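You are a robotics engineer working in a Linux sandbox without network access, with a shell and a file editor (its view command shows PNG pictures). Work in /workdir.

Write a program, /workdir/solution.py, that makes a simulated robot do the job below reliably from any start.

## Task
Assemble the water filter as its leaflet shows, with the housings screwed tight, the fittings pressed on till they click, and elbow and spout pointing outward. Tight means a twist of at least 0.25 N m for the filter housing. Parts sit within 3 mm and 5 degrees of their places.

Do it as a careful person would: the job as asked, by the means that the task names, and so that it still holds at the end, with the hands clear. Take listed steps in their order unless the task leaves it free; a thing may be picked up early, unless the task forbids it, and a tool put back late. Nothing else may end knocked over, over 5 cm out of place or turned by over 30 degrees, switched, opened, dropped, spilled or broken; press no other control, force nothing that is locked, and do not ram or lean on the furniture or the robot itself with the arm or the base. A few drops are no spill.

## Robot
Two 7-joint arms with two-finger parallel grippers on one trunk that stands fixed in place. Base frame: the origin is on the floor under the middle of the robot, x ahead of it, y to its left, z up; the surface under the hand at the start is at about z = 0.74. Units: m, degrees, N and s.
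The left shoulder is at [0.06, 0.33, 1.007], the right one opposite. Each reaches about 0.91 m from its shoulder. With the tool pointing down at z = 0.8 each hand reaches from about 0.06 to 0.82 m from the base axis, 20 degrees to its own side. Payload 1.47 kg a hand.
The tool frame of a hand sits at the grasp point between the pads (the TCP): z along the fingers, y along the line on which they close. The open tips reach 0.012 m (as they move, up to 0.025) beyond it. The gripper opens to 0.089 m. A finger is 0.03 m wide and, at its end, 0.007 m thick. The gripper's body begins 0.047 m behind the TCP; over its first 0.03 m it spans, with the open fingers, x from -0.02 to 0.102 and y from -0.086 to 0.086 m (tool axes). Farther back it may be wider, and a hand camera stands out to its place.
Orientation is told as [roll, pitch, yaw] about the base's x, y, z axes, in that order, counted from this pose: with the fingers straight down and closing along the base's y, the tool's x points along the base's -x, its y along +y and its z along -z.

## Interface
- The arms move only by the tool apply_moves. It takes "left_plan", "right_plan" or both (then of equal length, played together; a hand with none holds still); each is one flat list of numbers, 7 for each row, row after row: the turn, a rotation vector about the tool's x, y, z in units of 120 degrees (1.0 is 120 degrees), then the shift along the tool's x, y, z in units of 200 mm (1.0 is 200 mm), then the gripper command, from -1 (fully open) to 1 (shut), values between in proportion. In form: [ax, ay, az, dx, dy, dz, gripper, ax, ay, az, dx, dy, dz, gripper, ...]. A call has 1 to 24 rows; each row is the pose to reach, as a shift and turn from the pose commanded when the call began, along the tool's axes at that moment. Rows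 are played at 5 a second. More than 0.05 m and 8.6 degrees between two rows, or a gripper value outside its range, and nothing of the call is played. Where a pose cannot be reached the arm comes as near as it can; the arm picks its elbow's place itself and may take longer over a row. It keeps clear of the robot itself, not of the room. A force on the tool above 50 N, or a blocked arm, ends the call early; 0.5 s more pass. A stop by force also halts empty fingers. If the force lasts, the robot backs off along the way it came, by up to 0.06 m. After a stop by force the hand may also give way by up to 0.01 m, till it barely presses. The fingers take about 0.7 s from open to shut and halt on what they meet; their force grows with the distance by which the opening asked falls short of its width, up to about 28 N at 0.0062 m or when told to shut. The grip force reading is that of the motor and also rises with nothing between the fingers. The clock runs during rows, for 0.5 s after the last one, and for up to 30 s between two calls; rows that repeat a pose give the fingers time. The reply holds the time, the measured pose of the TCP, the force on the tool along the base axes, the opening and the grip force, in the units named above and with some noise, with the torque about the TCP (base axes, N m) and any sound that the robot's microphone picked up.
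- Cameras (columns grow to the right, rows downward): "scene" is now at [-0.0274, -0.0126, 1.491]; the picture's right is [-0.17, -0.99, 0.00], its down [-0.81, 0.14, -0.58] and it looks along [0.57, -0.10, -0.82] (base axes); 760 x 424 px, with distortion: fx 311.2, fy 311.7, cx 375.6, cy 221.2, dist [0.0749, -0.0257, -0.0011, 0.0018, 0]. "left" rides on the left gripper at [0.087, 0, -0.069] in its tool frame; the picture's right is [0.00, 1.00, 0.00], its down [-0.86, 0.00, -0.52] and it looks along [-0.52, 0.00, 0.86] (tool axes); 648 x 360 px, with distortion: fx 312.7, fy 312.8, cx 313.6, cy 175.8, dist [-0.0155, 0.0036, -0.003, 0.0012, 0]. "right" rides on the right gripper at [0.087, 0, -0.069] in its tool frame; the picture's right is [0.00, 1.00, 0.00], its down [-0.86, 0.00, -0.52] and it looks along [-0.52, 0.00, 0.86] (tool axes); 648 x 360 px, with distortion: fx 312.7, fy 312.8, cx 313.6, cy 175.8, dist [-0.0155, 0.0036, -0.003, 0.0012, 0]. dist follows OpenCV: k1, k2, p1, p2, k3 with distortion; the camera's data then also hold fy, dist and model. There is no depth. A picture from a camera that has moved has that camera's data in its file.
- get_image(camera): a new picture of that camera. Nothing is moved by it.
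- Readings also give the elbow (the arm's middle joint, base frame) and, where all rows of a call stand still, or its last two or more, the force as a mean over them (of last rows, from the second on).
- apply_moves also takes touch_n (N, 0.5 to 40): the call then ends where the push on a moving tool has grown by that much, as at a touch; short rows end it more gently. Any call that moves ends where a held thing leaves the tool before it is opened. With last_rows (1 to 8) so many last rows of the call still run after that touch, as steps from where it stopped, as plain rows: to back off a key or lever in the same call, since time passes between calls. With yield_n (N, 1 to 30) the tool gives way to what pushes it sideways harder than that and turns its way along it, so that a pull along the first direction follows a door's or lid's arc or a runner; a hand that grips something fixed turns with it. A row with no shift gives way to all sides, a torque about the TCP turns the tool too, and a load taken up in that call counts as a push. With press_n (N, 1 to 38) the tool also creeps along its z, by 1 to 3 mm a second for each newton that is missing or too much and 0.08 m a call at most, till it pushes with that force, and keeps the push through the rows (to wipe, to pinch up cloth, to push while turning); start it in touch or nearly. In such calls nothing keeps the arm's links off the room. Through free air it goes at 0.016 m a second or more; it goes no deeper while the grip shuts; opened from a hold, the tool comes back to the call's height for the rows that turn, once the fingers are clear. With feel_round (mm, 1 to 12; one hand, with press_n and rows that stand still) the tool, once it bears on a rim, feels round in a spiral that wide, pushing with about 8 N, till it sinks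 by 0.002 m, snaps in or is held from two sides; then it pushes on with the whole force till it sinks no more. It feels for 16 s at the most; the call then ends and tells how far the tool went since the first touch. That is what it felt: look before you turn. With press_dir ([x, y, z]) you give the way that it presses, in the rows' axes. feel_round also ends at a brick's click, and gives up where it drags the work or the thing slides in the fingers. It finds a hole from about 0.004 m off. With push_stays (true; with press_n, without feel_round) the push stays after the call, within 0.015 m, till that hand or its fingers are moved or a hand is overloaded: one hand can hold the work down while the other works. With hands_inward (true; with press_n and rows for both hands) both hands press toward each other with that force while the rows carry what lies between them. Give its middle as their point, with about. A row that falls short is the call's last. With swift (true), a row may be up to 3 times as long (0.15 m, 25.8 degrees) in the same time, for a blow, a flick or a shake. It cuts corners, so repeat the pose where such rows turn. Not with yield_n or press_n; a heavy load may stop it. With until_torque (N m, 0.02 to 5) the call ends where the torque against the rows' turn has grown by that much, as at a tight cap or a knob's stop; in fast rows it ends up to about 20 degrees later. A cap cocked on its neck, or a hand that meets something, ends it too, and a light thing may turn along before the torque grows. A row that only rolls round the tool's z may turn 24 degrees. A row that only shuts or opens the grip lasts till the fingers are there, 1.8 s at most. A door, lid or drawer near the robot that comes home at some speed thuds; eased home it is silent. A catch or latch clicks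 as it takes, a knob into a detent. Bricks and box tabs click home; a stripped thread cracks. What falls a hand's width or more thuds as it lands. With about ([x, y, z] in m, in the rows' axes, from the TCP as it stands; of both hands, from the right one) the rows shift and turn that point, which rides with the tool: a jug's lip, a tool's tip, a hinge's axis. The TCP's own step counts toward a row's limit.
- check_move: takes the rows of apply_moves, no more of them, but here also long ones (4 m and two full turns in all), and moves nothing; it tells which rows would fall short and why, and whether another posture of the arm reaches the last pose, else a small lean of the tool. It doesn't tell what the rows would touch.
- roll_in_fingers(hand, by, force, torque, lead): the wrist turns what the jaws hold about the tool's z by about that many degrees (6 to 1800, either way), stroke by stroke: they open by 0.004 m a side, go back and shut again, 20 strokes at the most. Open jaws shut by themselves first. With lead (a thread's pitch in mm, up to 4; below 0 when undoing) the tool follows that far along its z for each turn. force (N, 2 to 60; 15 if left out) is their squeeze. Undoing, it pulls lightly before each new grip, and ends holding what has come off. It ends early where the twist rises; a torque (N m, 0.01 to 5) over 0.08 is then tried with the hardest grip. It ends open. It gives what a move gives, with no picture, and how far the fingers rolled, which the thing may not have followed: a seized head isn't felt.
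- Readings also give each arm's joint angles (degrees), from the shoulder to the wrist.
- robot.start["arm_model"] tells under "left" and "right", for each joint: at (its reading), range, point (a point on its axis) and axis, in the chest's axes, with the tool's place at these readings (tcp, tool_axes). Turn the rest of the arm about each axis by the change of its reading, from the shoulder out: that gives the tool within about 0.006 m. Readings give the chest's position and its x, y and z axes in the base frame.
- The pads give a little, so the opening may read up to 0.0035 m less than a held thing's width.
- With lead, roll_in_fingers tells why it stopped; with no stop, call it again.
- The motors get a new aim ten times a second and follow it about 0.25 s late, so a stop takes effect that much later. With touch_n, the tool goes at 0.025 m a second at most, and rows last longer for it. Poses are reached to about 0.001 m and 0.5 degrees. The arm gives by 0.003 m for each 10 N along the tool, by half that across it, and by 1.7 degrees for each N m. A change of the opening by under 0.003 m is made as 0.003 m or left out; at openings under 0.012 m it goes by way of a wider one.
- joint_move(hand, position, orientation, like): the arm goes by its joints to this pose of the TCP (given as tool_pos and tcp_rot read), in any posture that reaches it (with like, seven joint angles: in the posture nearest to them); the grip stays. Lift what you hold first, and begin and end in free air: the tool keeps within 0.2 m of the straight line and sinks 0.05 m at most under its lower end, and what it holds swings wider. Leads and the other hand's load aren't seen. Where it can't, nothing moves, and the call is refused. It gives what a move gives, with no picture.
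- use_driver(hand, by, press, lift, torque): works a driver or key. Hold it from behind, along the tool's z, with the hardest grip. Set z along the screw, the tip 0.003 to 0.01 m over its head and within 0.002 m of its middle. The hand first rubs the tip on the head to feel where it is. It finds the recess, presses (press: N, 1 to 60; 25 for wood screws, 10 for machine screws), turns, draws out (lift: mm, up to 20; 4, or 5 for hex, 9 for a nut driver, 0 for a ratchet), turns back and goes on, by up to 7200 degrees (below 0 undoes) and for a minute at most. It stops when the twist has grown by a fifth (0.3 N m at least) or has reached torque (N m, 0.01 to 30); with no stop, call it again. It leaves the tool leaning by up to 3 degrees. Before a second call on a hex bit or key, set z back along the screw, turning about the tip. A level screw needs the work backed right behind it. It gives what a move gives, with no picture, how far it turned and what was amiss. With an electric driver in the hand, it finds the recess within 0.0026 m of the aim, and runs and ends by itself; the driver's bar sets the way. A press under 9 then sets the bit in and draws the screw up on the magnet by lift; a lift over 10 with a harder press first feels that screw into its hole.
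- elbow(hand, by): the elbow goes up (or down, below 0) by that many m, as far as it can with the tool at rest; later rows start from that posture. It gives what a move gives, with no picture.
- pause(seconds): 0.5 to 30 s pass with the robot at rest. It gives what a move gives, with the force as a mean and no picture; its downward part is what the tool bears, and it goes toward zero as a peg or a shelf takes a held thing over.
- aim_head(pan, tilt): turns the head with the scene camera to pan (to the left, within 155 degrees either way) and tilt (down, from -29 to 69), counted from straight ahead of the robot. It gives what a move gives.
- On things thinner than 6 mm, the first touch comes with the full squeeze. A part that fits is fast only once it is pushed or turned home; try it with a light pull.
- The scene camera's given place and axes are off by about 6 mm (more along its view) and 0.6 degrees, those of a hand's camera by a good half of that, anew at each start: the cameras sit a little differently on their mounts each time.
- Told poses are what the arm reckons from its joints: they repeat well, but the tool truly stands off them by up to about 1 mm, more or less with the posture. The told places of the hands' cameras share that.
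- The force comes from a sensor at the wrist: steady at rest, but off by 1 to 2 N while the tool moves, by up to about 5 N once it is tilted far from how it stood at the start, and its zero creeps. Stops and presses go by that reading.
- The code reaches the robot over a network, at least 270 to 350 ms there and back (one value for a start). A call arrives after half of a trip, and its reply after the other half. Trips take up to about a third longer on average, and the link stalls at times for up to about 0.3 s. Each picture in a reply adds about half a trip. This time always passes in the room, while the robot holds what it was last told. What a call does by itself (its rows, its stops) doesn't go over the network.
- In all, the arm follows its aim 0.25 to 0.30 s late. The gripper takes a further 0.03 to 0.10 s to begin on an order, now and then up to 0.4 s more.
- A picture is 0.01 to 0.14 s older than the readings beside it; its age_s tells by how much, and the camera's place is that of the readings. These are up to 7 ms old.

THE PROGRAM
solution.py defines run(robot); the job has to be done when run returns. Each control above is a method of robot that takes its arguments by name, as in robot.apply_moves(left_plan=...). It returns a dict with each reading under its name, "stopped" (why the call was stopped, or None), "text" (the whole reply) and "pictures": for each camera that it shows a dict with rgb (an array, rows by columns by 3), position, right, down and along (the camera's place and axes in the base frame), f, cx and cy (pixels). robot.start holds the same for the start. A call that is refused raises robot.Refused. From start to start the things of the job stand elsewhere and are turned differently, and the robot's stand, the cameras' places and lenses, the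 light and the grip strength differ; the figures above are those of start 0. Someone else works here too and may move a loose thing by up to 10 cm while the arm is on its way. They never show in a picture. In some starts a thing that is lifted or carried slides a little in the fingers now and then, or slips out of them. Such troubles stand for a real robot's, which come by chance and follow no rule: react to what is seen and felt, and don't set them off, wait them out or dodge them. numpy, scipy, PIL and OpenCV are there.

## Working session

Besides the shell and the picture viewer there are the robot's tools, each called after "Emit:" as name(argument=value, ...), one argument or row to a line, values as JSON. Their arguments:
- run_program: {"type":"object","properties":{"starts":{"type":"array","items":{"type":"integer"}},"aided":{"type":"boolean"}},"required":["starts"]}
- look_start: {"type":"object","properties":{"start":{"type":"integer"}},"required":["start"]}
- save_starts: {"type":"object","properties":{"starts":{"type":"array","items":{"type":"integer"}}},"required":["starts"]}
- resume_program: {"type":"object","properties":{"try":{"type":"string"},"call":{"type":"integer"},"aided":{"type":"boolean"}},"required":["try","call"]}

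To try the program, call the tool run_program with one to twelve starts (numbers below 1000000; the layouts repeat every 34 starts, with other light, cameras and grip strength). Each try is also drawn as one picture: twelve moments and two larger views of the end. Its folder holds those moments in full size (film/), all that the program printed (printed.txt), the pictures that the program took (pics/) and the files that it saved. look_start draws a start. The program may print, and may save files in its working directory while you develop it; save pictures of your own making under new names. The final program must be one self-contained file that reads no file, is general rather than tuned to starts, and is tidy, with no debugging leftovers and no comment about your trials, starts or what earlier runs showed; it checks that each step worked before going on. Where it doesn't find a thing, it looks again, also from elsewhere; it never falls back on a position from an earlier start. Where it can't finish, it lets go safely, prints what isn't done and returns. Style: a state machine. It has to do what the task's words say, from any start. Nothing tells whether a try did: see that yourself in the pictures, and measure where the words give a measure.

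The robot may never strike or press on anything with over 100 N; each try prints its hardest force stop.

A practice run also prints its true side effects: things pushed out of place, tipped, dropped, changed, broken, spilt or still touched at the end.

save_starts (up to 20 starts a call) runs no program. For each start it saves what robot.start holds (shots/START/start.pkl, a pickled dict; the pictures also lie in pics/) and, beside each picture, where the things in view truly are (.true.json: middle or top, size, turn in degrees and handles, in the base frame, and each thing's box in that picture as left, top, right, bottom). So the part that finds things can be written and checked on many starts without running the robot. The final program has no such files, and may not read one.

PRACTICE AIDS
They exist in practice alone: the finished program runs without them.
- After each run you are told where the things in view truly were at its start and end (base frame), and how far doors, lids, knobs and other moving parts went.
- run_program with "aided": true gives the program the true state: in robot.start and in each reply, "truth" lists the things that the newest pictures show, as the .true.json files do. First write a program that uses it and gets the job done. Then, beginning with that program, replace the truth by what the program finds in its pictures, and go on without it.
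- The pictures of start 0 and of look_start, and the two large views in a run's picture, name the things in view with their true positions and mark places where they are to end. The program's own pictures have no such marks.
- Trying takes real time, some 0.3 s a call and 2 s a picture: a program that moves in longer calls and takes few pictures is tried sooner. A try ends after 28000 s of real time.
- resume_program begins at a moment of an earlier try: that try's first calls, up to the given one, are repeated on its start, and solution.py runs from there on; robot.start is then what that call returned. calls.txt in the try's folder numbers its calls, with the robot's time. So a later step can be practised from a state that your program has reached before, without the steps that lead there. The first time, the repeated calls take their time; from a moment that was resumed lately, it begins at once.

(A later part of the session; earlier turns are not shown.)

```bash
cd /workdir; ls; wc -l src/*; cat /tmp/x.py; cat dev/build.sh; cat dev/wrap.py
```

```text
dev
pics
runs
shots
solution.py
src
start0
view
    18 src/00_head.py
   115 src/10_geometry.py
   188 src/20_shapes.py
   154 src/30_kinematics.py
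   182 src/40_camera.py
   367 src/50_sight.py
   188 src/55_scene.py
   114 src/60_grasps.py
   245 src/65_planner.py
   171 src/68_tasks.py
   116 src/70_arm.py
   526 src/80_job.py
  2384 total
LAST_STAGE=2; CAP=520; REAL_CAP=900
def ON_DECIDE(job):
    global RING_DIP, RING_OVERSHOOT, RING_DRAW
    n=len(job.seated); odd=int(job.scene.bodies[0].centre[0]*10)%2
    RING_DIP, RING_OVERSHOOT, RING_DRAW = [(6,1,2.2),(0,0,0),(0,0,2.2) if odd else (7,1,-1.8),(6,1,2.2)][n]
    print('VARIANT',RING_DIP, RING_OVERSHOOT, RING_DRAW)
#!/bin/bash
# build.sh [final | extra files...]
cd /workdir
if [ "$1" = final ]; then cat src/[0-9]*.py > solution.py; else cat src/[0-9]*.py dev/wrap.py "$@" > solution.py; fi
python -c "compile(open('solution.py').read(),'solution.py','exec')" && wc -l solution.py


# ======== development wrapper (not part of the final program) ========
import pickle, time, io, os, sys, traceback, base64, zlib
np.set_printoptions(precision=1, suppress=True, linewidth=200)
DEV = dict(calls=0, t=0.0, log=[], snaps=[], pics=0, truth=None, notes=[])
T0 = time.time()
class Spy:
    def __init__(s, robot): s.r = robot; s.start = robot.start; s.Refused = robot.Refused; s.note('start', {}, robot.start)
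    def note(s, n, kw, r):
        DEV['t'] = r.get('time_s', DEV['t'])
        if r.get('truth') is not None and n == 'get_image': DEV['truth'] = r['truth']
        q = dict(r)
        if q.get('pictures'): q['pictures'] = {k: dict(p, rgb=cv2.imencode('.png', np.ascontiguousarray(p['rgb']), [cv2.IMWRITE_PNG_COMPRESSION, 1])[1]) for k, p in q['pictures'].items() if k != 'scene'}
        DEV['log'].append((n, kw, q))
        extra = [l[:150] for l in r.get('text', '').split('\n') if n not in ('get_image', 'start') and not l.startswith(('left_', 'right_', 'chest', 'head', 'time', 'left joints', 'right joints', 'stops so', 'truth', 'hardest'))]
        if extra: print('     !', DEV['calls'], n, {k: v for k, v in kw.items() if 'plan' not in k and k not in ('like', 'position', 'orientation', 'press_dir')}, [e.split('; the commanded')[0] for e in extra])
    def __getattr__(s, n):
        f = getattr(s.r, n)
        def g(**kw):
            try: r = f(**kw)
            except s.Refused as e:
                DEV['log'].append((n, kw, str(e))); print('     ! REFUSED', n, e); raise
            DEV['calls'] += 1; s.note(n, kw, r); return r
        return g
class _P(pickle.Pickler):
    def persistent_id(s, o):
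        if isinstance(o, Spy): return ('robot',)
        if isinstance(o, View): return ('view', o.number, o.side, o.opening, o.camera, o.nudge)
        if isinstance(o, Step): return ('step', STEPS.index(o))
        if isinstance(o, Body): return None
        if isinstance(o, np.ndarray) and o.size > 200:
            for k, v in SKINS.items():
                if o is v: return ('skin', k)
            if o.shape == (360, 648): return ('none',)
        if isinstance(o, list):
            for k, v in SHAPES.items():
                if o is v: return ('shape', k)
        if isinstance(o, type) and o.__module__ == Job.__module__ and o.__name__ in globals(): return ('class', o.__name__)
def snap(job):
    b = io.BytesIO(); _P(b, 2).dump(job); return b.getvalue()
def unsnap(data, robot, log=None):
    class U(pickle.Unpickler):
        def persistent_load(s, p):
            if p[0] == 'robot': return robot
            if p[0] == 'view': return ('VIEW',) + tuple(p[1:])
            if p[0] == 'step': return STEPS[p[1]]
            if p[0] == 'skin': return SKINS[p[1]]
            if p[0] == 'shape': return SHAPES[p[1]]
            if p[0] == 'class': return globals()[p[1]]
    job = U(io.BytesIO(data)).load()
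    pics = job.lenses
    for arm in job.arms: arm.camera.maps = Camera(dict(pics[arm.side], rgb=np.zeros((360, 648, 3), np.uint8))).maps
    views, job.views = job.views, []
    if log is not None:
        for _, number, side, opening, camera, *nudge in views:
            p = dict(log[number][2]['pictures'][side]); p['rgb'] = cv2.imdecode(p['rgb'], 1)
            v = View(camera, p, opening); v.number, v.side, v.nudge = number, side, (nudge or [np.eye(4)])[0]
            if camera.wood is not None: v.weigh_colours()
            job.views.append(v)
    return job
def _patch(owner, name):
    def deco(w):
        old = getattr(owner, name) if owner else globals()[name]
        @functools.wraps(old)
        def new(*a, **k): return w(old, *a, **k)
        setattr(owner, name, new) if owner else globals().__setitem__(name, new)
    return deco
@_patch(Arm, 'look')
def _(old, arm):
    v = old(arm); v.number, v.side = len(DEV['log']) - 1, arm.side; return v
def _state(name):
    @_patch(Job, name)
    def _(old, job):
        DEV['snaps'].append((name, DEV['calls'], len(DEV['log']), snap(job))); t = time.process_time()
        a, k = job.arm, job.task
        if name in ('reach', 'carry') and (name == 'reach' or k.plan.pick is None):
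            print('== %s %s %s cost %.1f lean %s/%.0f w%.0f at %s tilt %.0f' % (k.arm.side, k.body.kind, 'step %d' % STEPS.index(k.step) if k.step else 'ASIDE %s tilt %.0f' % (k.goal[:3, 3], tilt(k.goal)), k.plan.cost,
                  '%.0f' % (180 - tilt(k.plan.pick.tool)) if k.plan.pick else '-', 180 - tilt(k.plan.place.tool), k.plan.grasp.width, k.body.centre, tilt(k.body.pose)))
        extra = ''
        if name == 'decide' and job.scene.all_of('base') and job.open_steps() and job.open_steps()[0].stage > globals().get('LAST_STAGE', 9): return job.finish
        if name == 'decide' and (DEV['t'] > globals().get('CAP', 2600) or time.time() - T0 > globals().get('REAL_CAP', 3300)): DEV['notes'].append('CAP'); return job.finish
        if name == 'decide' and 'ON_DECIDE' in globals(): ON_DECIDE(job)
        if name == 'withdraw': extra = 'turned %.0f' % job.screwing.turned; DEV['notes'].append('T%.0f/%.2f' % (job.screwing.turned, a.torque[2]))
        if name in ('tamp', 'lay_down', 'give_up'): DEV['notes'].append(name)
        if name in ('press', 'release'): extra = 'height %.1f F %s' % (job.height(), a.force - job.idle_force)
        if name in ('carry', 'release'): extra += ' w %.1f' % a.width
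        if name in ('hunt', 'give_up'): extra = 'missing %s' % job.scene.missing()
        print('%6.0f s call %d snap %d %s %s' % (DEV['t'], DEV['calls'], len(DEV['snaps']) - 1, name, extra))
        try: return old(job)
        finally:
            if time.process_time() - t > 6: print('     cpu %.0f s' % (time.process_time() - t))
for _n in 'survey hunt decide replan reach grasp carry align hook insert press release tamp check straddle stroke tighten withdraw recover lay_down give_up finish'.split(): _state(_n)
LAST = dict(support=0, match=0)
@_patch(None, 'fit_edges')
def _(old, body, *a, **k):
    before, c = body.pose, body.centre; s = old(body, *a, **k); LAST.setdefault('all', []).append(s); LAST.update(support=s, before=before, after=body.pose, shift=body.centre - c); return s
@_patch(None, 'sighting')
def _(old, *a, **k):
    o = old(*a, **k); LAST['match'] = o.match; return o
def _true(body):
    names = {'base': 'base', 'knob': 'knob', 'gauge': 'gauge'}
    c = [t for t in DEV['truth'] or [] if body.kind in t['name'] and 'centre' in t and not (body.kind != 'plug' and 'plug' in t['name'])]
    if not c: return ''
    t = min(c, key=lambda t: norm(1000 * np.array(t['centre']) - body.centre))
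    return 'truth-est %s tilt %s/%.0f' % (1000 * np.array(t['centre']) - body.centre, t['tilt'], tilt(body.pose))
@_patch(Scene, 'confirm')
def _(old, scene, body, view, freedom):
    r = old(scene, body, view, freedom)
    print('     confirm', body.kind, r, 'sup %.2f match %.2f' % (LAST['support'], LAST['match']), LAST['shift'], rotation_vector(LAST['after'] @ inverse(LAST['before'])), _true(body)); return r
@_patch(Scene, 'sight_base')
def _(old, scene, view, seat, *but):
    LAST['support'] = -1; r = old(scene, view, seat, *but)
    if LAST['support'] < 0: print('     base not in view'); return r
    print('     base sup %.2f' % LAST['support'], ((LAST['after'] - LAST['before']) @ seat)[:3, 3], np.round(rotation_vector(LAST['after'] @ inverse(LAST['before'])), 2).tolist(), _true(scene.base)); return r
@_patch(Scene, 'sight_held')
def _(old, scene, view, tool, in_hand):
    LAST['all'] = []; r = old(scene, view, tool, in_hand); m = scene.held.middle
    print('     held sup', np.round(LAST['all'], 2).tolist(), 'SLID' if r[1] else '', *(['NONE'] if r[0] is None else [point_of(r[0], m) - point_of(in_hand, m), rotation_vector(r[0] @ inverse(in_hand)), _true(scene.held.at(tool @ r[0]))]), 'log', view.number); return r
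@_patch(Scene, 'find')
def _(old, scene, kind, views):
    r = old(scene, kind, views)
    if not r or DEV['snaps'][-1][0] != 'survey': print('     find', kind, r, scene.bodies[-1].centre if r else np.ravel(scene.hints[kind]).astype(int), 'sup %.2f match %.2f' % (LAST['support'], LAST['match']), _true(scene.bodies[-1]) if r else '')
    return r
@_patch(Arm, 'follow')
def _(old, arm, poses, **o):
    p = arm.pose; r = old(arm, poses, **o)
    if 'until_torque' in o or 'press_n' in o or DEV['snaps'][-1][0] == 'tighten': print('     %s' % {k: v for k, v in o.items() if k != 'press_dir'}, 'turned %.0f' % (90 - heading(arm.pose @ inverse(p) @ turn(Z, 90))), 'moved', arm.pose[:3, 3] - p[:3, 3], 'F', arm.force, 'Tz %.2f' % arm.torque[2], 'w %.1f' % arm.width)
    return r
@_patch(Arm, 'settle')
def _(old, arm, goal):
    p = arm.pose; old(arm, goal); print('     settle from', (p - goal)[:3, 3], 'to', (arm.pose - goal)[:3, 3], 'F', arm.force)
@_patch(Planner, 'route')
def _(old, planner, goal, spheres, room, loaded):
    r = old(planner, goal, spheres, room, loaded)
    if r is None or len(r) > 1: print('     route room', room, None if r is None else len(r))
    return r
SEATS = {'sealing ring': [(x, 32, 778) for x in (-87, 0, 87)], 'sediment cartridge': [(-87, 32, 826)], 'carbon cartridge': [(0, 32, 826)], 'resin cartridge': [(87, 32, 826)],
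         'cartridge plug': [(x, 32, 879) for x in (-87, 0, 87)], 'filter housing': [(x, 32, 843) for x in (-87, 0, 87)], 'pressure gauge': [(-40, -50, 793)], 'flow knob': [(35, -50, 788)], 'inlet elbow': [(-117, -50, 792)]}
def verdict(truth):
    base = [t for t in truth or [] if t['name'] == 'filter base']
    if not base: return 'no truth'
    B = shift(*(1000 * np.array(base[0]['centre'][:2])), 0) @ turn(Z, base[0]['yaw']); out = []
    for name, seats in SEATS.items():
        P = [(point_of(inverse(B), 1000 * np.array(t['centre'])), t) for t in truth if t['name'] == name]
        for s in seats:
            d, t = min(((norm(p - s), t) for p, t in P), key=lambda x: x[0], default=(999, None))
            if d > 2.6 or min(t['tilt'], 180 - t['tilt']) > 3: out.append('%s %.0f' % (name.split()[0 if 'cartridge' in name[4:] else 1], d))
            elif 'elbow' in name: out.append('(elbow yaw %.0f)' % wrapped(t['yaw'] - base[0]['yaw'] - 180))
    return ' '.join(out)
def run(robot):
    t0 = time.time(); spy = Spy(robot); real_out, sys.stdout = sys.stdout, open('trace.txt', 'w', buffering=1); end = ''
    try:
        if 'RESUME' in globals():
            name, data = RESUME; job = unsnap(zlib.decompress(base64.b64decode(data)), spy); DEV['calls'] = RESUME_CALL
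            for arm in job.arms:
                if arm.side + '_tcp_rot' in robot.start: arm.read(robot.start)
        else:
            name, job = 'survey', Job(spy)
            job.lenses = {k: {a: b for a, b in p.items() if a != 'rgb'} for k, p in robot.start['pictures'].items()}
            for v, a in zip(job.views, job.arms): v.number, v.side = 0, a.side
        if 'TWEAK' in globals(): TWEAK(job)
        job.run(getattr(job, name))
        if robot.start.get('truth') is not None and 'LAST_STAGE' not in globals():
            end = verdict(robot.get_image(camera='scene').get('truth'))
    except Exception: traceback.print_exc(file=sys.stdout); end = 'CRASH ' + traceback.format_exc()[-300:]
    finally:
        print('VERDICT', end, DEV['notes']); sys.stdout.close(); sys.stdout = real_out; lines = open('trace.txt').read().split('\n')
        pickle.dump(DEV, open('dev.pkl', 'wb'))
        print('%d mishaps;' % sum(l.startswith('While') for l in lines), [l[:40] for l in lines if l.startswith(('Not done', 'The filter'))], end, 'real %.0f s, sim %.0f s' % (time.time() - t0, DEV['t']))
```

```bash
cd /workdir; cat src/00_head.py src/10_geometry.py src/20_shapes.py src/30_kinematics.py
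```

```text
"""Assembles the water filter shown on the leaflet.

The program is a state machine (see `Job`).  It builds a model of the table from the hand
cameras, plans every pick and placement against that model, and checks each step by touch,
sound or sight before it goes on.  Lengths are in millimetres and angles in degrees; they are
converted only where the robot is called.
"""
import copy
import functools
import heapq
import itertools
from collections import Counter, defaultdict, namedtuple
from dataclasses import dataclass

import cv2
import numpy as np
from scipy import ndimage
from scipy.spatial.transform import Rotation


# --------------------------------------------------------------------------------------------
# Geometry: poses are 4 x 4 matrices, and most helpers also take stacks of them
# --------------------------------------------------------------------------------------------

X, Y, Z = np.eye(3)


def frame(rotation=np.eye(3), origin=(0, 0, 0)):
    rotation, origin = np.asarray(rotation, float), np.asarray(origin, float)
    pose = np.zeros(np.broadcast_shapes(rotation.shape[:-2], origin.shape[:-1]) + (4, 4))
    pose[..., :3, :3], pose[..., :3, 3], pose[..., 3, 3] = rotation, origin, 1
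    return pose


def shift(x=0, y=0, z=0):
    return frame(origin=np.stack(np.broadcast_arrays(x, y, z), -1))


def spin(vector):
    """The pose that turns about the origin by a rotation vector."""
    vector = np.asarray(vector, float)
    matrix = Rotation.from_rotvec(vector.reshape(-1, 3), degrees=True).as_matrix()
    return frame(matrix.reshape(vector.shape[:-1] + (3, 3)))


def turn(axis, angle):
    return spin(np.multiply.outer(angle, axis))


def inverse(pose):
    return np.linalg.inv(pose)


def moved(pose, points):
    return np.asarray(points, float) @ np.swapaxes(pose[..., :3, :3], -1, -2) + pose[..., None, :3, 3]


def point_of(pose, point):
    return pose[..., :3, :3] @ np.asarray(point, float) + pose[..., :3, 3]


def raised(pose, height):
    return shift(z=height) @ pose


def norm(vectors):
    return np.linalg.norm(vectors, axis=-1)


def unit(vectors):
    return vectors / np.maximum(norm(vectors), 1e-9)[..., None]


def angle_between(a, b):
    return np.degrees(np.arccos(np.clip(np.sum(unit(a) * unit(b), -1), -1, 1)))


def rotation_vector(pose):
    vector = Rotation.from_matrix(pose[..., :3, :3].reshape(-1, 3, 3)).as_rotvec(degrees=True)
    return vector.reshape(pose.shape[:-2] + (3,))


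def swing(a, b):
    """The smallest rotation that takes direction a to direction b."""
    axis = np.cross(a, b)
    if norm(axis) < 1e-9:
        axis = np.cross(a, X if abs(a[0]) < 0.9 else Y)
    return turn(unit(axis), angle_between(a, b))


def turned_about(pose, rotation, pivot):
    return frame(origin=pivot) @ rotation @ frame(origin=-np.asarray(pivot)) @ pose


def blend(start, end, shares):
    """Poses on the straight way from one pose to another."""
    step = inverse(start) @ end
    return start @ frame(spin(np.outer(shares, rotation_vector(step)))[:, :3, :3],
                         np.outer(shares, step[:3, 3]))


def azimuth_of(vector):
    return np.degrees(np.arctan2(vector[..., 1], vector[..., 0]))


def heading(pose):
    return azimuth_of(pose[..., 0])


def tilt(pose):
    return angle_between(pose[..., :3, 2], Z)


def wrapped(angle):
    return (angle + 180) % 360 - 180


def grid(*axes):
    return np.stack(np.meshgrid(*axes, indexing="ij"), -1).reshape(-1, len(axes)).astype(float)


def robust_step(slope, target, weight, values):
    """The robust least-squares step of some values, which are counted in spreads about zero."""
    step = np.zeros(len(values))
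    for scale in (2.0, 1.0, 0.6, 0.6):
        robust = weight / (1 + ((slope @ step - target) / scale) ** 2)
        step = np.linalg.solve(slope.T @ (slope * robust[:, None]) + np.eye(len(values)), slope.T @ (robust * target) - values)
    return step


def circle(count):
    angles = np.arange(count) * 2 * np.pi / count
    return np.stack([np.cos(angles), np.sin(angles), 0 * angles], 1)


# --------------------------------------------------------------------------------------------
# Shapes of the things on the table, each built of rods and slabs
# --------------------------------------------------------------------------------------------

TABLE, TABLE_SIZE = 740.0, (790, 1240)
Solid = namedtuple("Solid", "pose half is_round bore colour")


def rod(radius, bottom, top, colour, pose=np.eye(4), bore=0.0):
    return Solid(pose @ shift(z=(bottom + top) / 2), np.array([radius, radius, (top - bottom) / 2]), True, bore, colour)


def slab(length, width, bottom, top, colour, pose=np.eye(4)):
    return Solid(pose @ shift(z=(bottom + top) / 2), np.array([length, width, top - bottom]) / 2, False, 0.0, colour)


def gap_to(solid, pose, points):
    """Signed distances of points from a solid that belongs to a body at this pose."""
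    place = pose @ solid.pose
    local = np.abs((points - place[:3, 3]) @ place[:3, :3])
    if solid.is_round:
        radial = np.hypot(local[..., 0], local[..., 1])
        sides = [np.maximum(radial - solid.half[0], solid.bore - radial) if solid.bore else radial - solid.half[0],
                 local[..., 2] - solid.half[2]]
    else:
        sides = [local[..., i] - solid.half[i] for i in range(3)]
    return np.sqrt(sum(np.maximum(side, 0) ** 2 for side in sides)) + np.minimum(np.maximum.reduce(sides), 0)


def ray_entry(solid, pose, origin, directions):
    """How far along each direction a ray from the origin enters the solid; infinite on a miss."""
    place = pose @ solid.pose
    start, way = (origin - place[:3, 3]) @ place[:3, :3], directions @ place[:3, :3] + 1e-12
    ends = (np.array([-solid.half, solid.half]) - start)[:, None] / way
    enter, leave = ends.min(0), ends.max(0)
    if not solid.is_round:
        enter, leave = enter.max(1), leave.min(1)
        return np.where((enter < leave) & (leave > 0), enter, np.inf)
    square = np.sum(way[:, :2] ** 2, 1)
    nearest = -(way[:, :2] @ start[:2]) / square
    miss = start[:2] @ start[:2] / square - nearest ** 2
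    outer, inner = (np.sqrt(np.maximum(r ** 2 / square - miss, 0)) for r in (solid.half[0], solid.bore))
    enter, leave = np.maximum(enter[:, 2], nearest - outer), np.minimum(leave[:, 2], nearest + outer)
    enter = np.where(np.abs(enter - nearest) < inner, nearest + inner, enter)
    return np.where((enter < leave) & (leave > 0), enter, np.inf)


def skin(solid, spacing):
    """Points on the surface of a solid, in the frame of its body."""
    def steps(half):
        return np.linspace(-half, half, int(np.ceil(2 * half / spacing)) + 1)

    if solid.is_round:
        radius, height = solid.half[0], solid.half[2]
        rings = [(radius, z) for z in steps(height)]
        rings += [(r, z) for r in np.arange(radius - spacing, solid.bore, -spacing) for z in (-height, height)]
        points = np.vstack([circle(max(6, int(2 * np.pi * r / spacing))) * r + z * Z for r, z in rings])
    else:
        points = grid(*map(steps, solid.half))
        points = points[np.isclose(np.abs(points), solid.half).any(1)]
    return moved(solid.pose, points)


def hull(solid):
    """Points that span a solid, in the frame of its body."""
    if solid.is_round:
        return moved(solid.pose, np.vstack([circle(24) + Z, circle(24) - Z]) * solid.half)
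    return moved(solid.pose, grid(*[np.linspace(-half, half, 2 + int(half / 25)) for half in solid.half]))


def outline(solid, eye, spacing):
    """Points and directions of the edges that a solid may show to an eye, in its body's frame."""
    def steps(half):
        count = max(1, min(40, int(2 * half / spacing)))
        return ((np.arange(count) + 0.5) / count * 2 - 1) * half

    eye, pieces = point_of(inverse(solid.pose), eye), []
    if solid.is_round:
        radius, height = solid.half[0], solid.half[2]
        if height > 1:
            aside = np.degrees(np.arccos(min(1, radius / max(norm(eye[:2]), 1e-6))))
            for angle in azimuth_of(eye) + np.array([-aside, aside]):
                pieces.append((moved(turn(Z, angle), grid([radius], [0], steps(height))), Z))
        for r, z in itertools.product({radius, solid.bore} - {0}, (-height, height)):
            ring = circle(int(np.clip(2 * np.pi * r / spacing, 6, 60)))
            pieces.append((ring * r + z * Z, np.cross(Z, ring)))
    else:
        for axis in range(3):
            spans = [steps(half) if i == axis else (-half, half) for i, half in enumerate(solid.half)]
            pieces.append((grid(*spans), np.eye(3)[axis]))
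    points = np.vstack([points for points, _ in pieces])
    ways = np.vstack([np.broadcast_to(way, points.shape) for points, way in pieces])
    return moved(solid.pose, points), ways @ solid.pose[:3, :3].T


BASE_TOP = 36.0
COLLARS = [(-87, 32), (0, 32), (87, 32)]
STUDS = {"elbow": (-105, -50), "gauge": (-40, -50), "knob": (35, -50), "spout": (105, -50)}
STUD_HEIGHT = 14.0
SPOUT_HOLDER = shift(-10, -74, 8)
SPOUT_BEND = [rod(6, -6, 6, "chrome", shift(35, 0, 135) @ turn(Y, angle) @ shift(-35)) for angle in range(9, 180, 18)]

SHAPES = {
    "ring": [rod(28.4, 0, 5.4, "red", bore=23.7)],
    "sediment": [rod(18.8, 0, 100, "white")],
    "carbon": [rod(18.8, 0, 100, "black")],
    "resin": [rod(18.8, 0, 100, "orange")],
    "plug": [rod(17.7, 12, 16.2, "green"), rod(4.7, 0, 12, "green"), rod(7.6, 16.2, 30, "green")],
    "housing": [rod(26, 0, 95, "glass"), rod(28, 95, 116, "blue"), rod(26, 116, 124, "glass")],
    "gauge": [rod(17, 34, 34.3, "white"), rod(17, 21, 34, "chrome"), rod(8, 0, 21, "chrome")],
    "knob": [rod(13.7, 0, 24, "blue"), rod(4.5, -0.15, 0.05, "black")],
    "elbow": [rod(10, 0, 32, "grey"), rod(7.5, 6, 34, "grey", shift(z=23) @ turn(Y, 90))],
    "spout": [rod(6, 30, 135, "chrome"), rod(10, 0, 30, "chrome"), *SPOUT_BEND, rod(6, 123, 135, "chrome", shift(70))],
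    "base": [slab(279, 149, 0, BASE_TOP, "white"),
             *[rod(22.4, BASE_TOP, BASE_TOP + 19.3, "white", shift(*at), bore=20) for at in COLLARS],
             *[rod(17, BASE_TOP, BASE_TOP + 0.1, colour, shift(*at)) for colour, at in zip(("black", "orange"), COLLARS[1:])],
             *[rod(5, BASE_TOP, BASE_TOP + 26, "white", shift(*at)) for at in COLLARS],
             *[rod(radius, BASE_TOP, BASE_TOP + STUD_HEIGHT, "chrome", shift(*at))
               for radius, at in zip((4.5, 3.5, 4, 5), STUDS.values())]],
    "ring board": [slab(269, 239, 0, 8, "teal"), slab(32, 180, 8, 22, "teal", shift(-4.5)),
                   *[slab(7, 60, 8, 16, "teal", shift(x, y)) for x in (-104, -76) for y in (-87, 0, 87)]],
    "spout board": [slab(269, 239, 0, 8, "teal"), rod(13, 0, 26, "teal", SPOUT_HOLDER, bore=10),
                    *[rod(4, 8, 20, "teal", shift(-95, y)) for y in (-70, 0, 70)]],
    "leaflet": [slab(3, 430, 0, 318, "paper", turn(Y, 31.5))],
}
FURNISHINGS = ("leaflet", "base", "ring board", "spout board")
FLAT, FREE = np.array([1.0, 1, 0, 0, 0, 1]), np.ones(6)


def whole_skin(solids):
    return np.vstack([skin(solid, 6 if max(solid.half) < 100 else 25) for solid in solids])


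SKINS = {kind: whole_skin(solids) for kind, solids in SHAPES.items()}


class Body:
    """A thing in the robot's model of the table.  `freedom` tells along and about which axes
    its pose may be uncertain."""

    def __init__(self, kind, pose, solids=None, freedom=FREE):
        self.kind, self.pose = kind, pose
        self.freedom = FLAT if kind in FURNISHINGS else freedom
        self.solids = solids or SHAPES[kind]
        self.skin = whole_skin(self.solids) if solids else SKINS[kind]
        self.middle, self.half = (self.skin.max(0) + self.skin.min(0)) / 2, np.ptp(self.skin, axis=0) / 2
        self.reach = norm(self.skin - self.middle).max()

    def at(self, pose, freedom=None):
        """A copy of the body at another pose."""
        other = copy.copy(self)
        other.pose, other.freedom = pose, self.freedom if freedom is None else freedom
        return other

    @property
    def centre(self):
        return point_of(self.pose, self.middle)

    @property
    def bottom(self):
        return moved(self.pose, self.skin)[:, 2].min()

    def faces(self, end):
        """Which points of the skin look along the body's axis, or against it."""
        return self.gap(moved(self.pose, self.skin + end * Z)) > 0.3

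    def gap(self, points):
        return np.min([gap_to(solid, self.pose, points) for solid in self.solids], 0)

    def ball_gaps(self, balls, far):
        """The gap to each of an array of balls; those that are surely far off count as `far`."""
        boxed = np.abs((balls[..., :3] - self.centre) @ self.pose[:3, :3]) - self.half
        near = (boxed < (balls[..., 3:] + far)).all(-1)
        gaps = np.full(near.shape, float(far))
        gaps[near] = np.minimum(self.gap(balls[near][:, :3]) - balls[near][:, 3], far)
        return gaps

    def hides(self, eye, points):
        """Which of the points the body hides from an eye."""
        rays, hidden = unit(points - eye), np.zeros(len(points), bool)
        near = norm(np.cross(rays, self.centre - eye)) < self.reach + 3
        if near.any():
            entry = np.min([ray_entry(solid._replace(half=solid.half - 0.1, bore=solid.bore and solid.bore + 0.1),
                                      self.pose, eye, rays[near]) for solid in self.solids], 0)
            hidden[near] = entry < norm(points[near] - eye) - 0.3
        return hidden


# --------------------------------------------------------------------------------------------
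# The robot's own shape and joints
# --------------------------------------------------------------------------------------------

FULL_OPENING = 89.0
TOOL_DOWN = frame(np.diag([-1.0, 1.0, -1.0]))
CAMERA_IN_TOOL = shift(86.7, 0, -69.6) @ turn(Y, -31.13) @ turn(Z, 90)


def tip_depth(opening):
    """How far the finger tips stand beyond the TCP: the fingers swing on links."""
    return np.sqrt(55 ** 2 - (opening / 2 - 9) ** 2) - 29.2


def balls(points, radius):
    points = np.atleast_2d(np.asarray(points, float))
    return np.c_[points, np.full(len(points), float(radius))]


def finger_balls(opening):
    """The pads of both fingers as rows of (x, y, z, radius) in the tool frame."""
    inner, tip = opening / 2, tip_depth(opening)
    across = np.linspace(-14, 14, 5)
    finger = np.vstack([balls(grid(across, [inner + 1, inner + 6], tip - np.array([1, 8, 15])), 1),
                        balls(grid(across[::2] * 0.75, [inner + 5], tip - np.array([23, 31, 39])), 5)])
    return np.vstack([finger, finger * (1, -1, 1, 1)])


def palm_balls(opening):
    """The rest of the hand, with a margin: finger links, body, camera and wrist."""
    inner, tip = opening / 2, tip_depth(opening)
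    links = np.vstack([balls(grid([-6, 6], [inner + 9], [tip - 48]), 9),
                       balls([(0, inner + 16, tip - 58), (0, inner + 25, tip - 68),
                              (0, inner + 32, tip - 80), (0, inner / 2 + 38, -88)], 10)])
    return np.vstack([links, links * (1, -1, 1, 1),
                      balls(grid([-12, 0, 12], np.linspace(-42, 42, 7), [-57]), 10),
                      balls(grid([0], [-27, 0, 27], [-80]), 25),
                      balls(grid([0], [-18, 18], [-108]), 32),
                      balls(grid([0], [-8, 8], [-140]), 38),
                      balls(grid([0], [0], [-170, -200, -230]), 40),
                      balls(grid([-46], [-8, 8], [-94, -108]), 14),
                      balls(grid([93], [-10, 10], [-82]), 20),
                      balls([(70, 0, -100), (48, 0, -114)], 16)]) + (0, 0, 0, 3)


@functools.cache
def hand_balls(opening):
    return np.vstack([finger_balls(opening), palm_balls(opening)])


def finger_body(tool, opening):
    """The fingers as they stand in their own camera's way, drawn a little too large."""
    tip = tip_depth(opening)
    return Body("fingers", tool, [slab(33, thick, tip - back, tip - front, "black", shift(y=side * (opening + thick) / 2))
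                                  for thick, back, front in ((9, 17, -1.5), (12, 38, 15), (21, 75, 37)) for side in (-1, 1)])


def placed_balls(poses, local):
    """Balls given in a frame, for each of a stack of poses of that frame."""
    centres = moved(poses, local[..., :3])
    return np.concatenate([centres, np.broadcast_to(local[..., 3:], centres.shape[:-1] + (1,))], -1)


class Chain:
    """Forward and inverse kinematics of one arm, with the elbow kept over the shoulder."""

    SOLVED = [0, 1, 3, 4, 5, 6]

    def __init__(self, start, side):
        model = start["arm_model"][side]
        chest = frame(np.transpose(start["chest axes"]), 1000 * np.array(start["chest position"]))
        self.zero = np.array(model["at"], float)
        self.limits = np.array(model["range"], float)
        self.points = moved(chest, 1000 * np.array(model["point"]))
        self.axes = unit(np.array(model["axis"]) @ chest[:3, :3].T)
        self.tool = chest @ frame(Rotation.from_matrix(np.transpose(model["tool_axes"])).as_matrix(),
                                  1000 * np.array(model["tcp"]))
        self.shoulder = self.points[0]

    def forward(self, joints):
        """Tool poses, joint points and joint axes for a stack of joint angles."""
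        change = np.radians(np.atleast_2d(joints) - self.zero)
        rotation, origin = np.tile(np.eye(3), (len(change), 1, 1)), np.zeros((len(change), 3))
        points, axes = [], []
        for point, axis, angle in zip(self.points, self.axes, change.T[:, :, None, None]):
            cross = np.cross(np.eye(3), axis)
            points.append(rotation @ point + origin)
            axes.append(rotation @ axis)
            rotation = rotation @ (np.eye(3) + np.sin(angle) * cross + (1 - np.cos(angle)) * (cross @ cross))
            origin = points[-1] - rotation @ point
        return frame(rotation, origin) @ self.tool, np.stack(points, 1), np.stack(axes, 1)

    def descend(self, goals, joints, rounds=14):
        """Damped least squares from the given joint angles; also returns the miss in mm."""
        joints = np.array(np.broadcast_to(joints, (len(goals), 7)), float)
        for _ in range(rounds + 1):
            tools, points, axes = self.forward(joints)
            miss = np.c_[goals[:, :3, 3] - tools[:, :3, 3],
                         200 * np.radians(rotation_vector(goals @ inverse(tools)))]
            slope = np.concatenate([np.cross(axes, tools[:, None, :3, 3] - points), 200 * axes], 2)
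            slope = slope[:, self.SOLVED]
            step = np.linalg.solve(slope @ slope.swapaxes(1, 2) + 60 * np.eye(6), slope @ miss[..., None])[..., 0]
            step[:, :5] *= np.minimum(1, 0.5 / np.abs(step[:, :5]).max(1, initial=1e-9))[:, None]
            joints[:, self.SOLVED] += np.degrees(step)
            joints[:, 3] = np.clip(joints[:, 3], 28, 180)
        return joints, norm(miss)

    def strain(self, joints, miss=0.0):
        """How awkward a posture is; infinite where it should not be used."""
        bend, roll, wrist, twist = joints[..., 3], *np.abs(np.moveaxis(joints[..., 4:], -1, 0))
        excess = [(62 - bend) / 10, (bend - 150) / 10, (roll - 90) / 20, (35 - wrist) / 10,
                  (twist - 145) / 12, (joints[..., 5] - 125) / 15]
        usable = ((joints > self.limits[:, 0] + 6) & (joints < self.limits[:, 1] - 6)).all(-1)
        usable &= (miss < 1) & (bend > 40) & (wrist > 12) & (roll < 140) & (np.abs(joints[..., 0]) < 110)
        return np.where(usable, np.sum(np.maximum(excess, 0) ** 2, 0), np.inf)

    def solve(self, goals):
        """The easiest posture for each of a stack of tool poses, and its strain."""
        best, strain = np.zeros((len(goals), 7)), np.full(len(goals), np.inf)
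        wrist = goals[:, :3, 3] - 247 * goals[:, :3, 2] - self.shoulder
        for bend in (70, -40):
            todo = np.flatnonzero((strain > 1) & (norm(wrist) < 730) & ((bend > 0) | (goals[:, 2, 2] > -0.93)))
            if len(todo) == 0:
                continue
            seed = np.tile([0.0, 10, 0, 110, 0, bend, 0], (len(todo), 1))
            seed[:, 0] = azimuth_of(wrist[todo]) * np.sign(self.axes[0, 2])
            tools, _, axes = self.forward(seed)
            seed[:, 6] = heading(inverse(tools) @ goals[todo]) * np.sum(axes[:, 6] * tools[:, :3, 2], 1)
            joints, miss = self.descend(goals[todo], seed)
            joints = wrapped(joints)
            found = self.strain(joints, miss)
            better = found < strain[todo]
            best[todo[better]], strain[todo[better]] = joints[better], found[better]
        return best, strain

    def bulk(self, joints):
        """Upper arm, forearm, wrist and hand as large balls, for a stack of postures."""
        tools, points, axes = self.forward(joints)
        shoulder, elbow, wrist = points[:, 0], points[:, 3], points[:, 5]
        bend = wrist + axes[:, 4] * np.sum((elbow - wrist) * axes[:, 4], 1)[:, None] * 0.7
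        flange = point_of(tools, (0, 0, -247))
        runs = [(shoulder, elbow, 4, 68), (elbow, bend, 3, 62), (bend, wrist, 5, 50), (wrist, flange, 2, 52),
                (flange, point_of(tools, (30, 0, -20)), 3, 95)]
        return np.stack([np.c_[a + (b - a) * share, np.full(len(a), radius)]
                         for a, b, count, radius in runs for share in np.linspace(0, 1, count + 1)[1:]], 1)


def looking_at(target, distance, azimuth, lean):
    """The tool pose whose camera looks at a point, leaning from the vertical toward an azimuth."""
    tool = turn(Z, azimuth) @ turn(Y, 31.13 - np.asarray(lean)) @ TOOL_DOWN
    camera = tool @ CAMERA_IN_TOOL
    return frame(origin=np.asarray(target) - point_of(camera, (0, 0, distance))) @ tool
```

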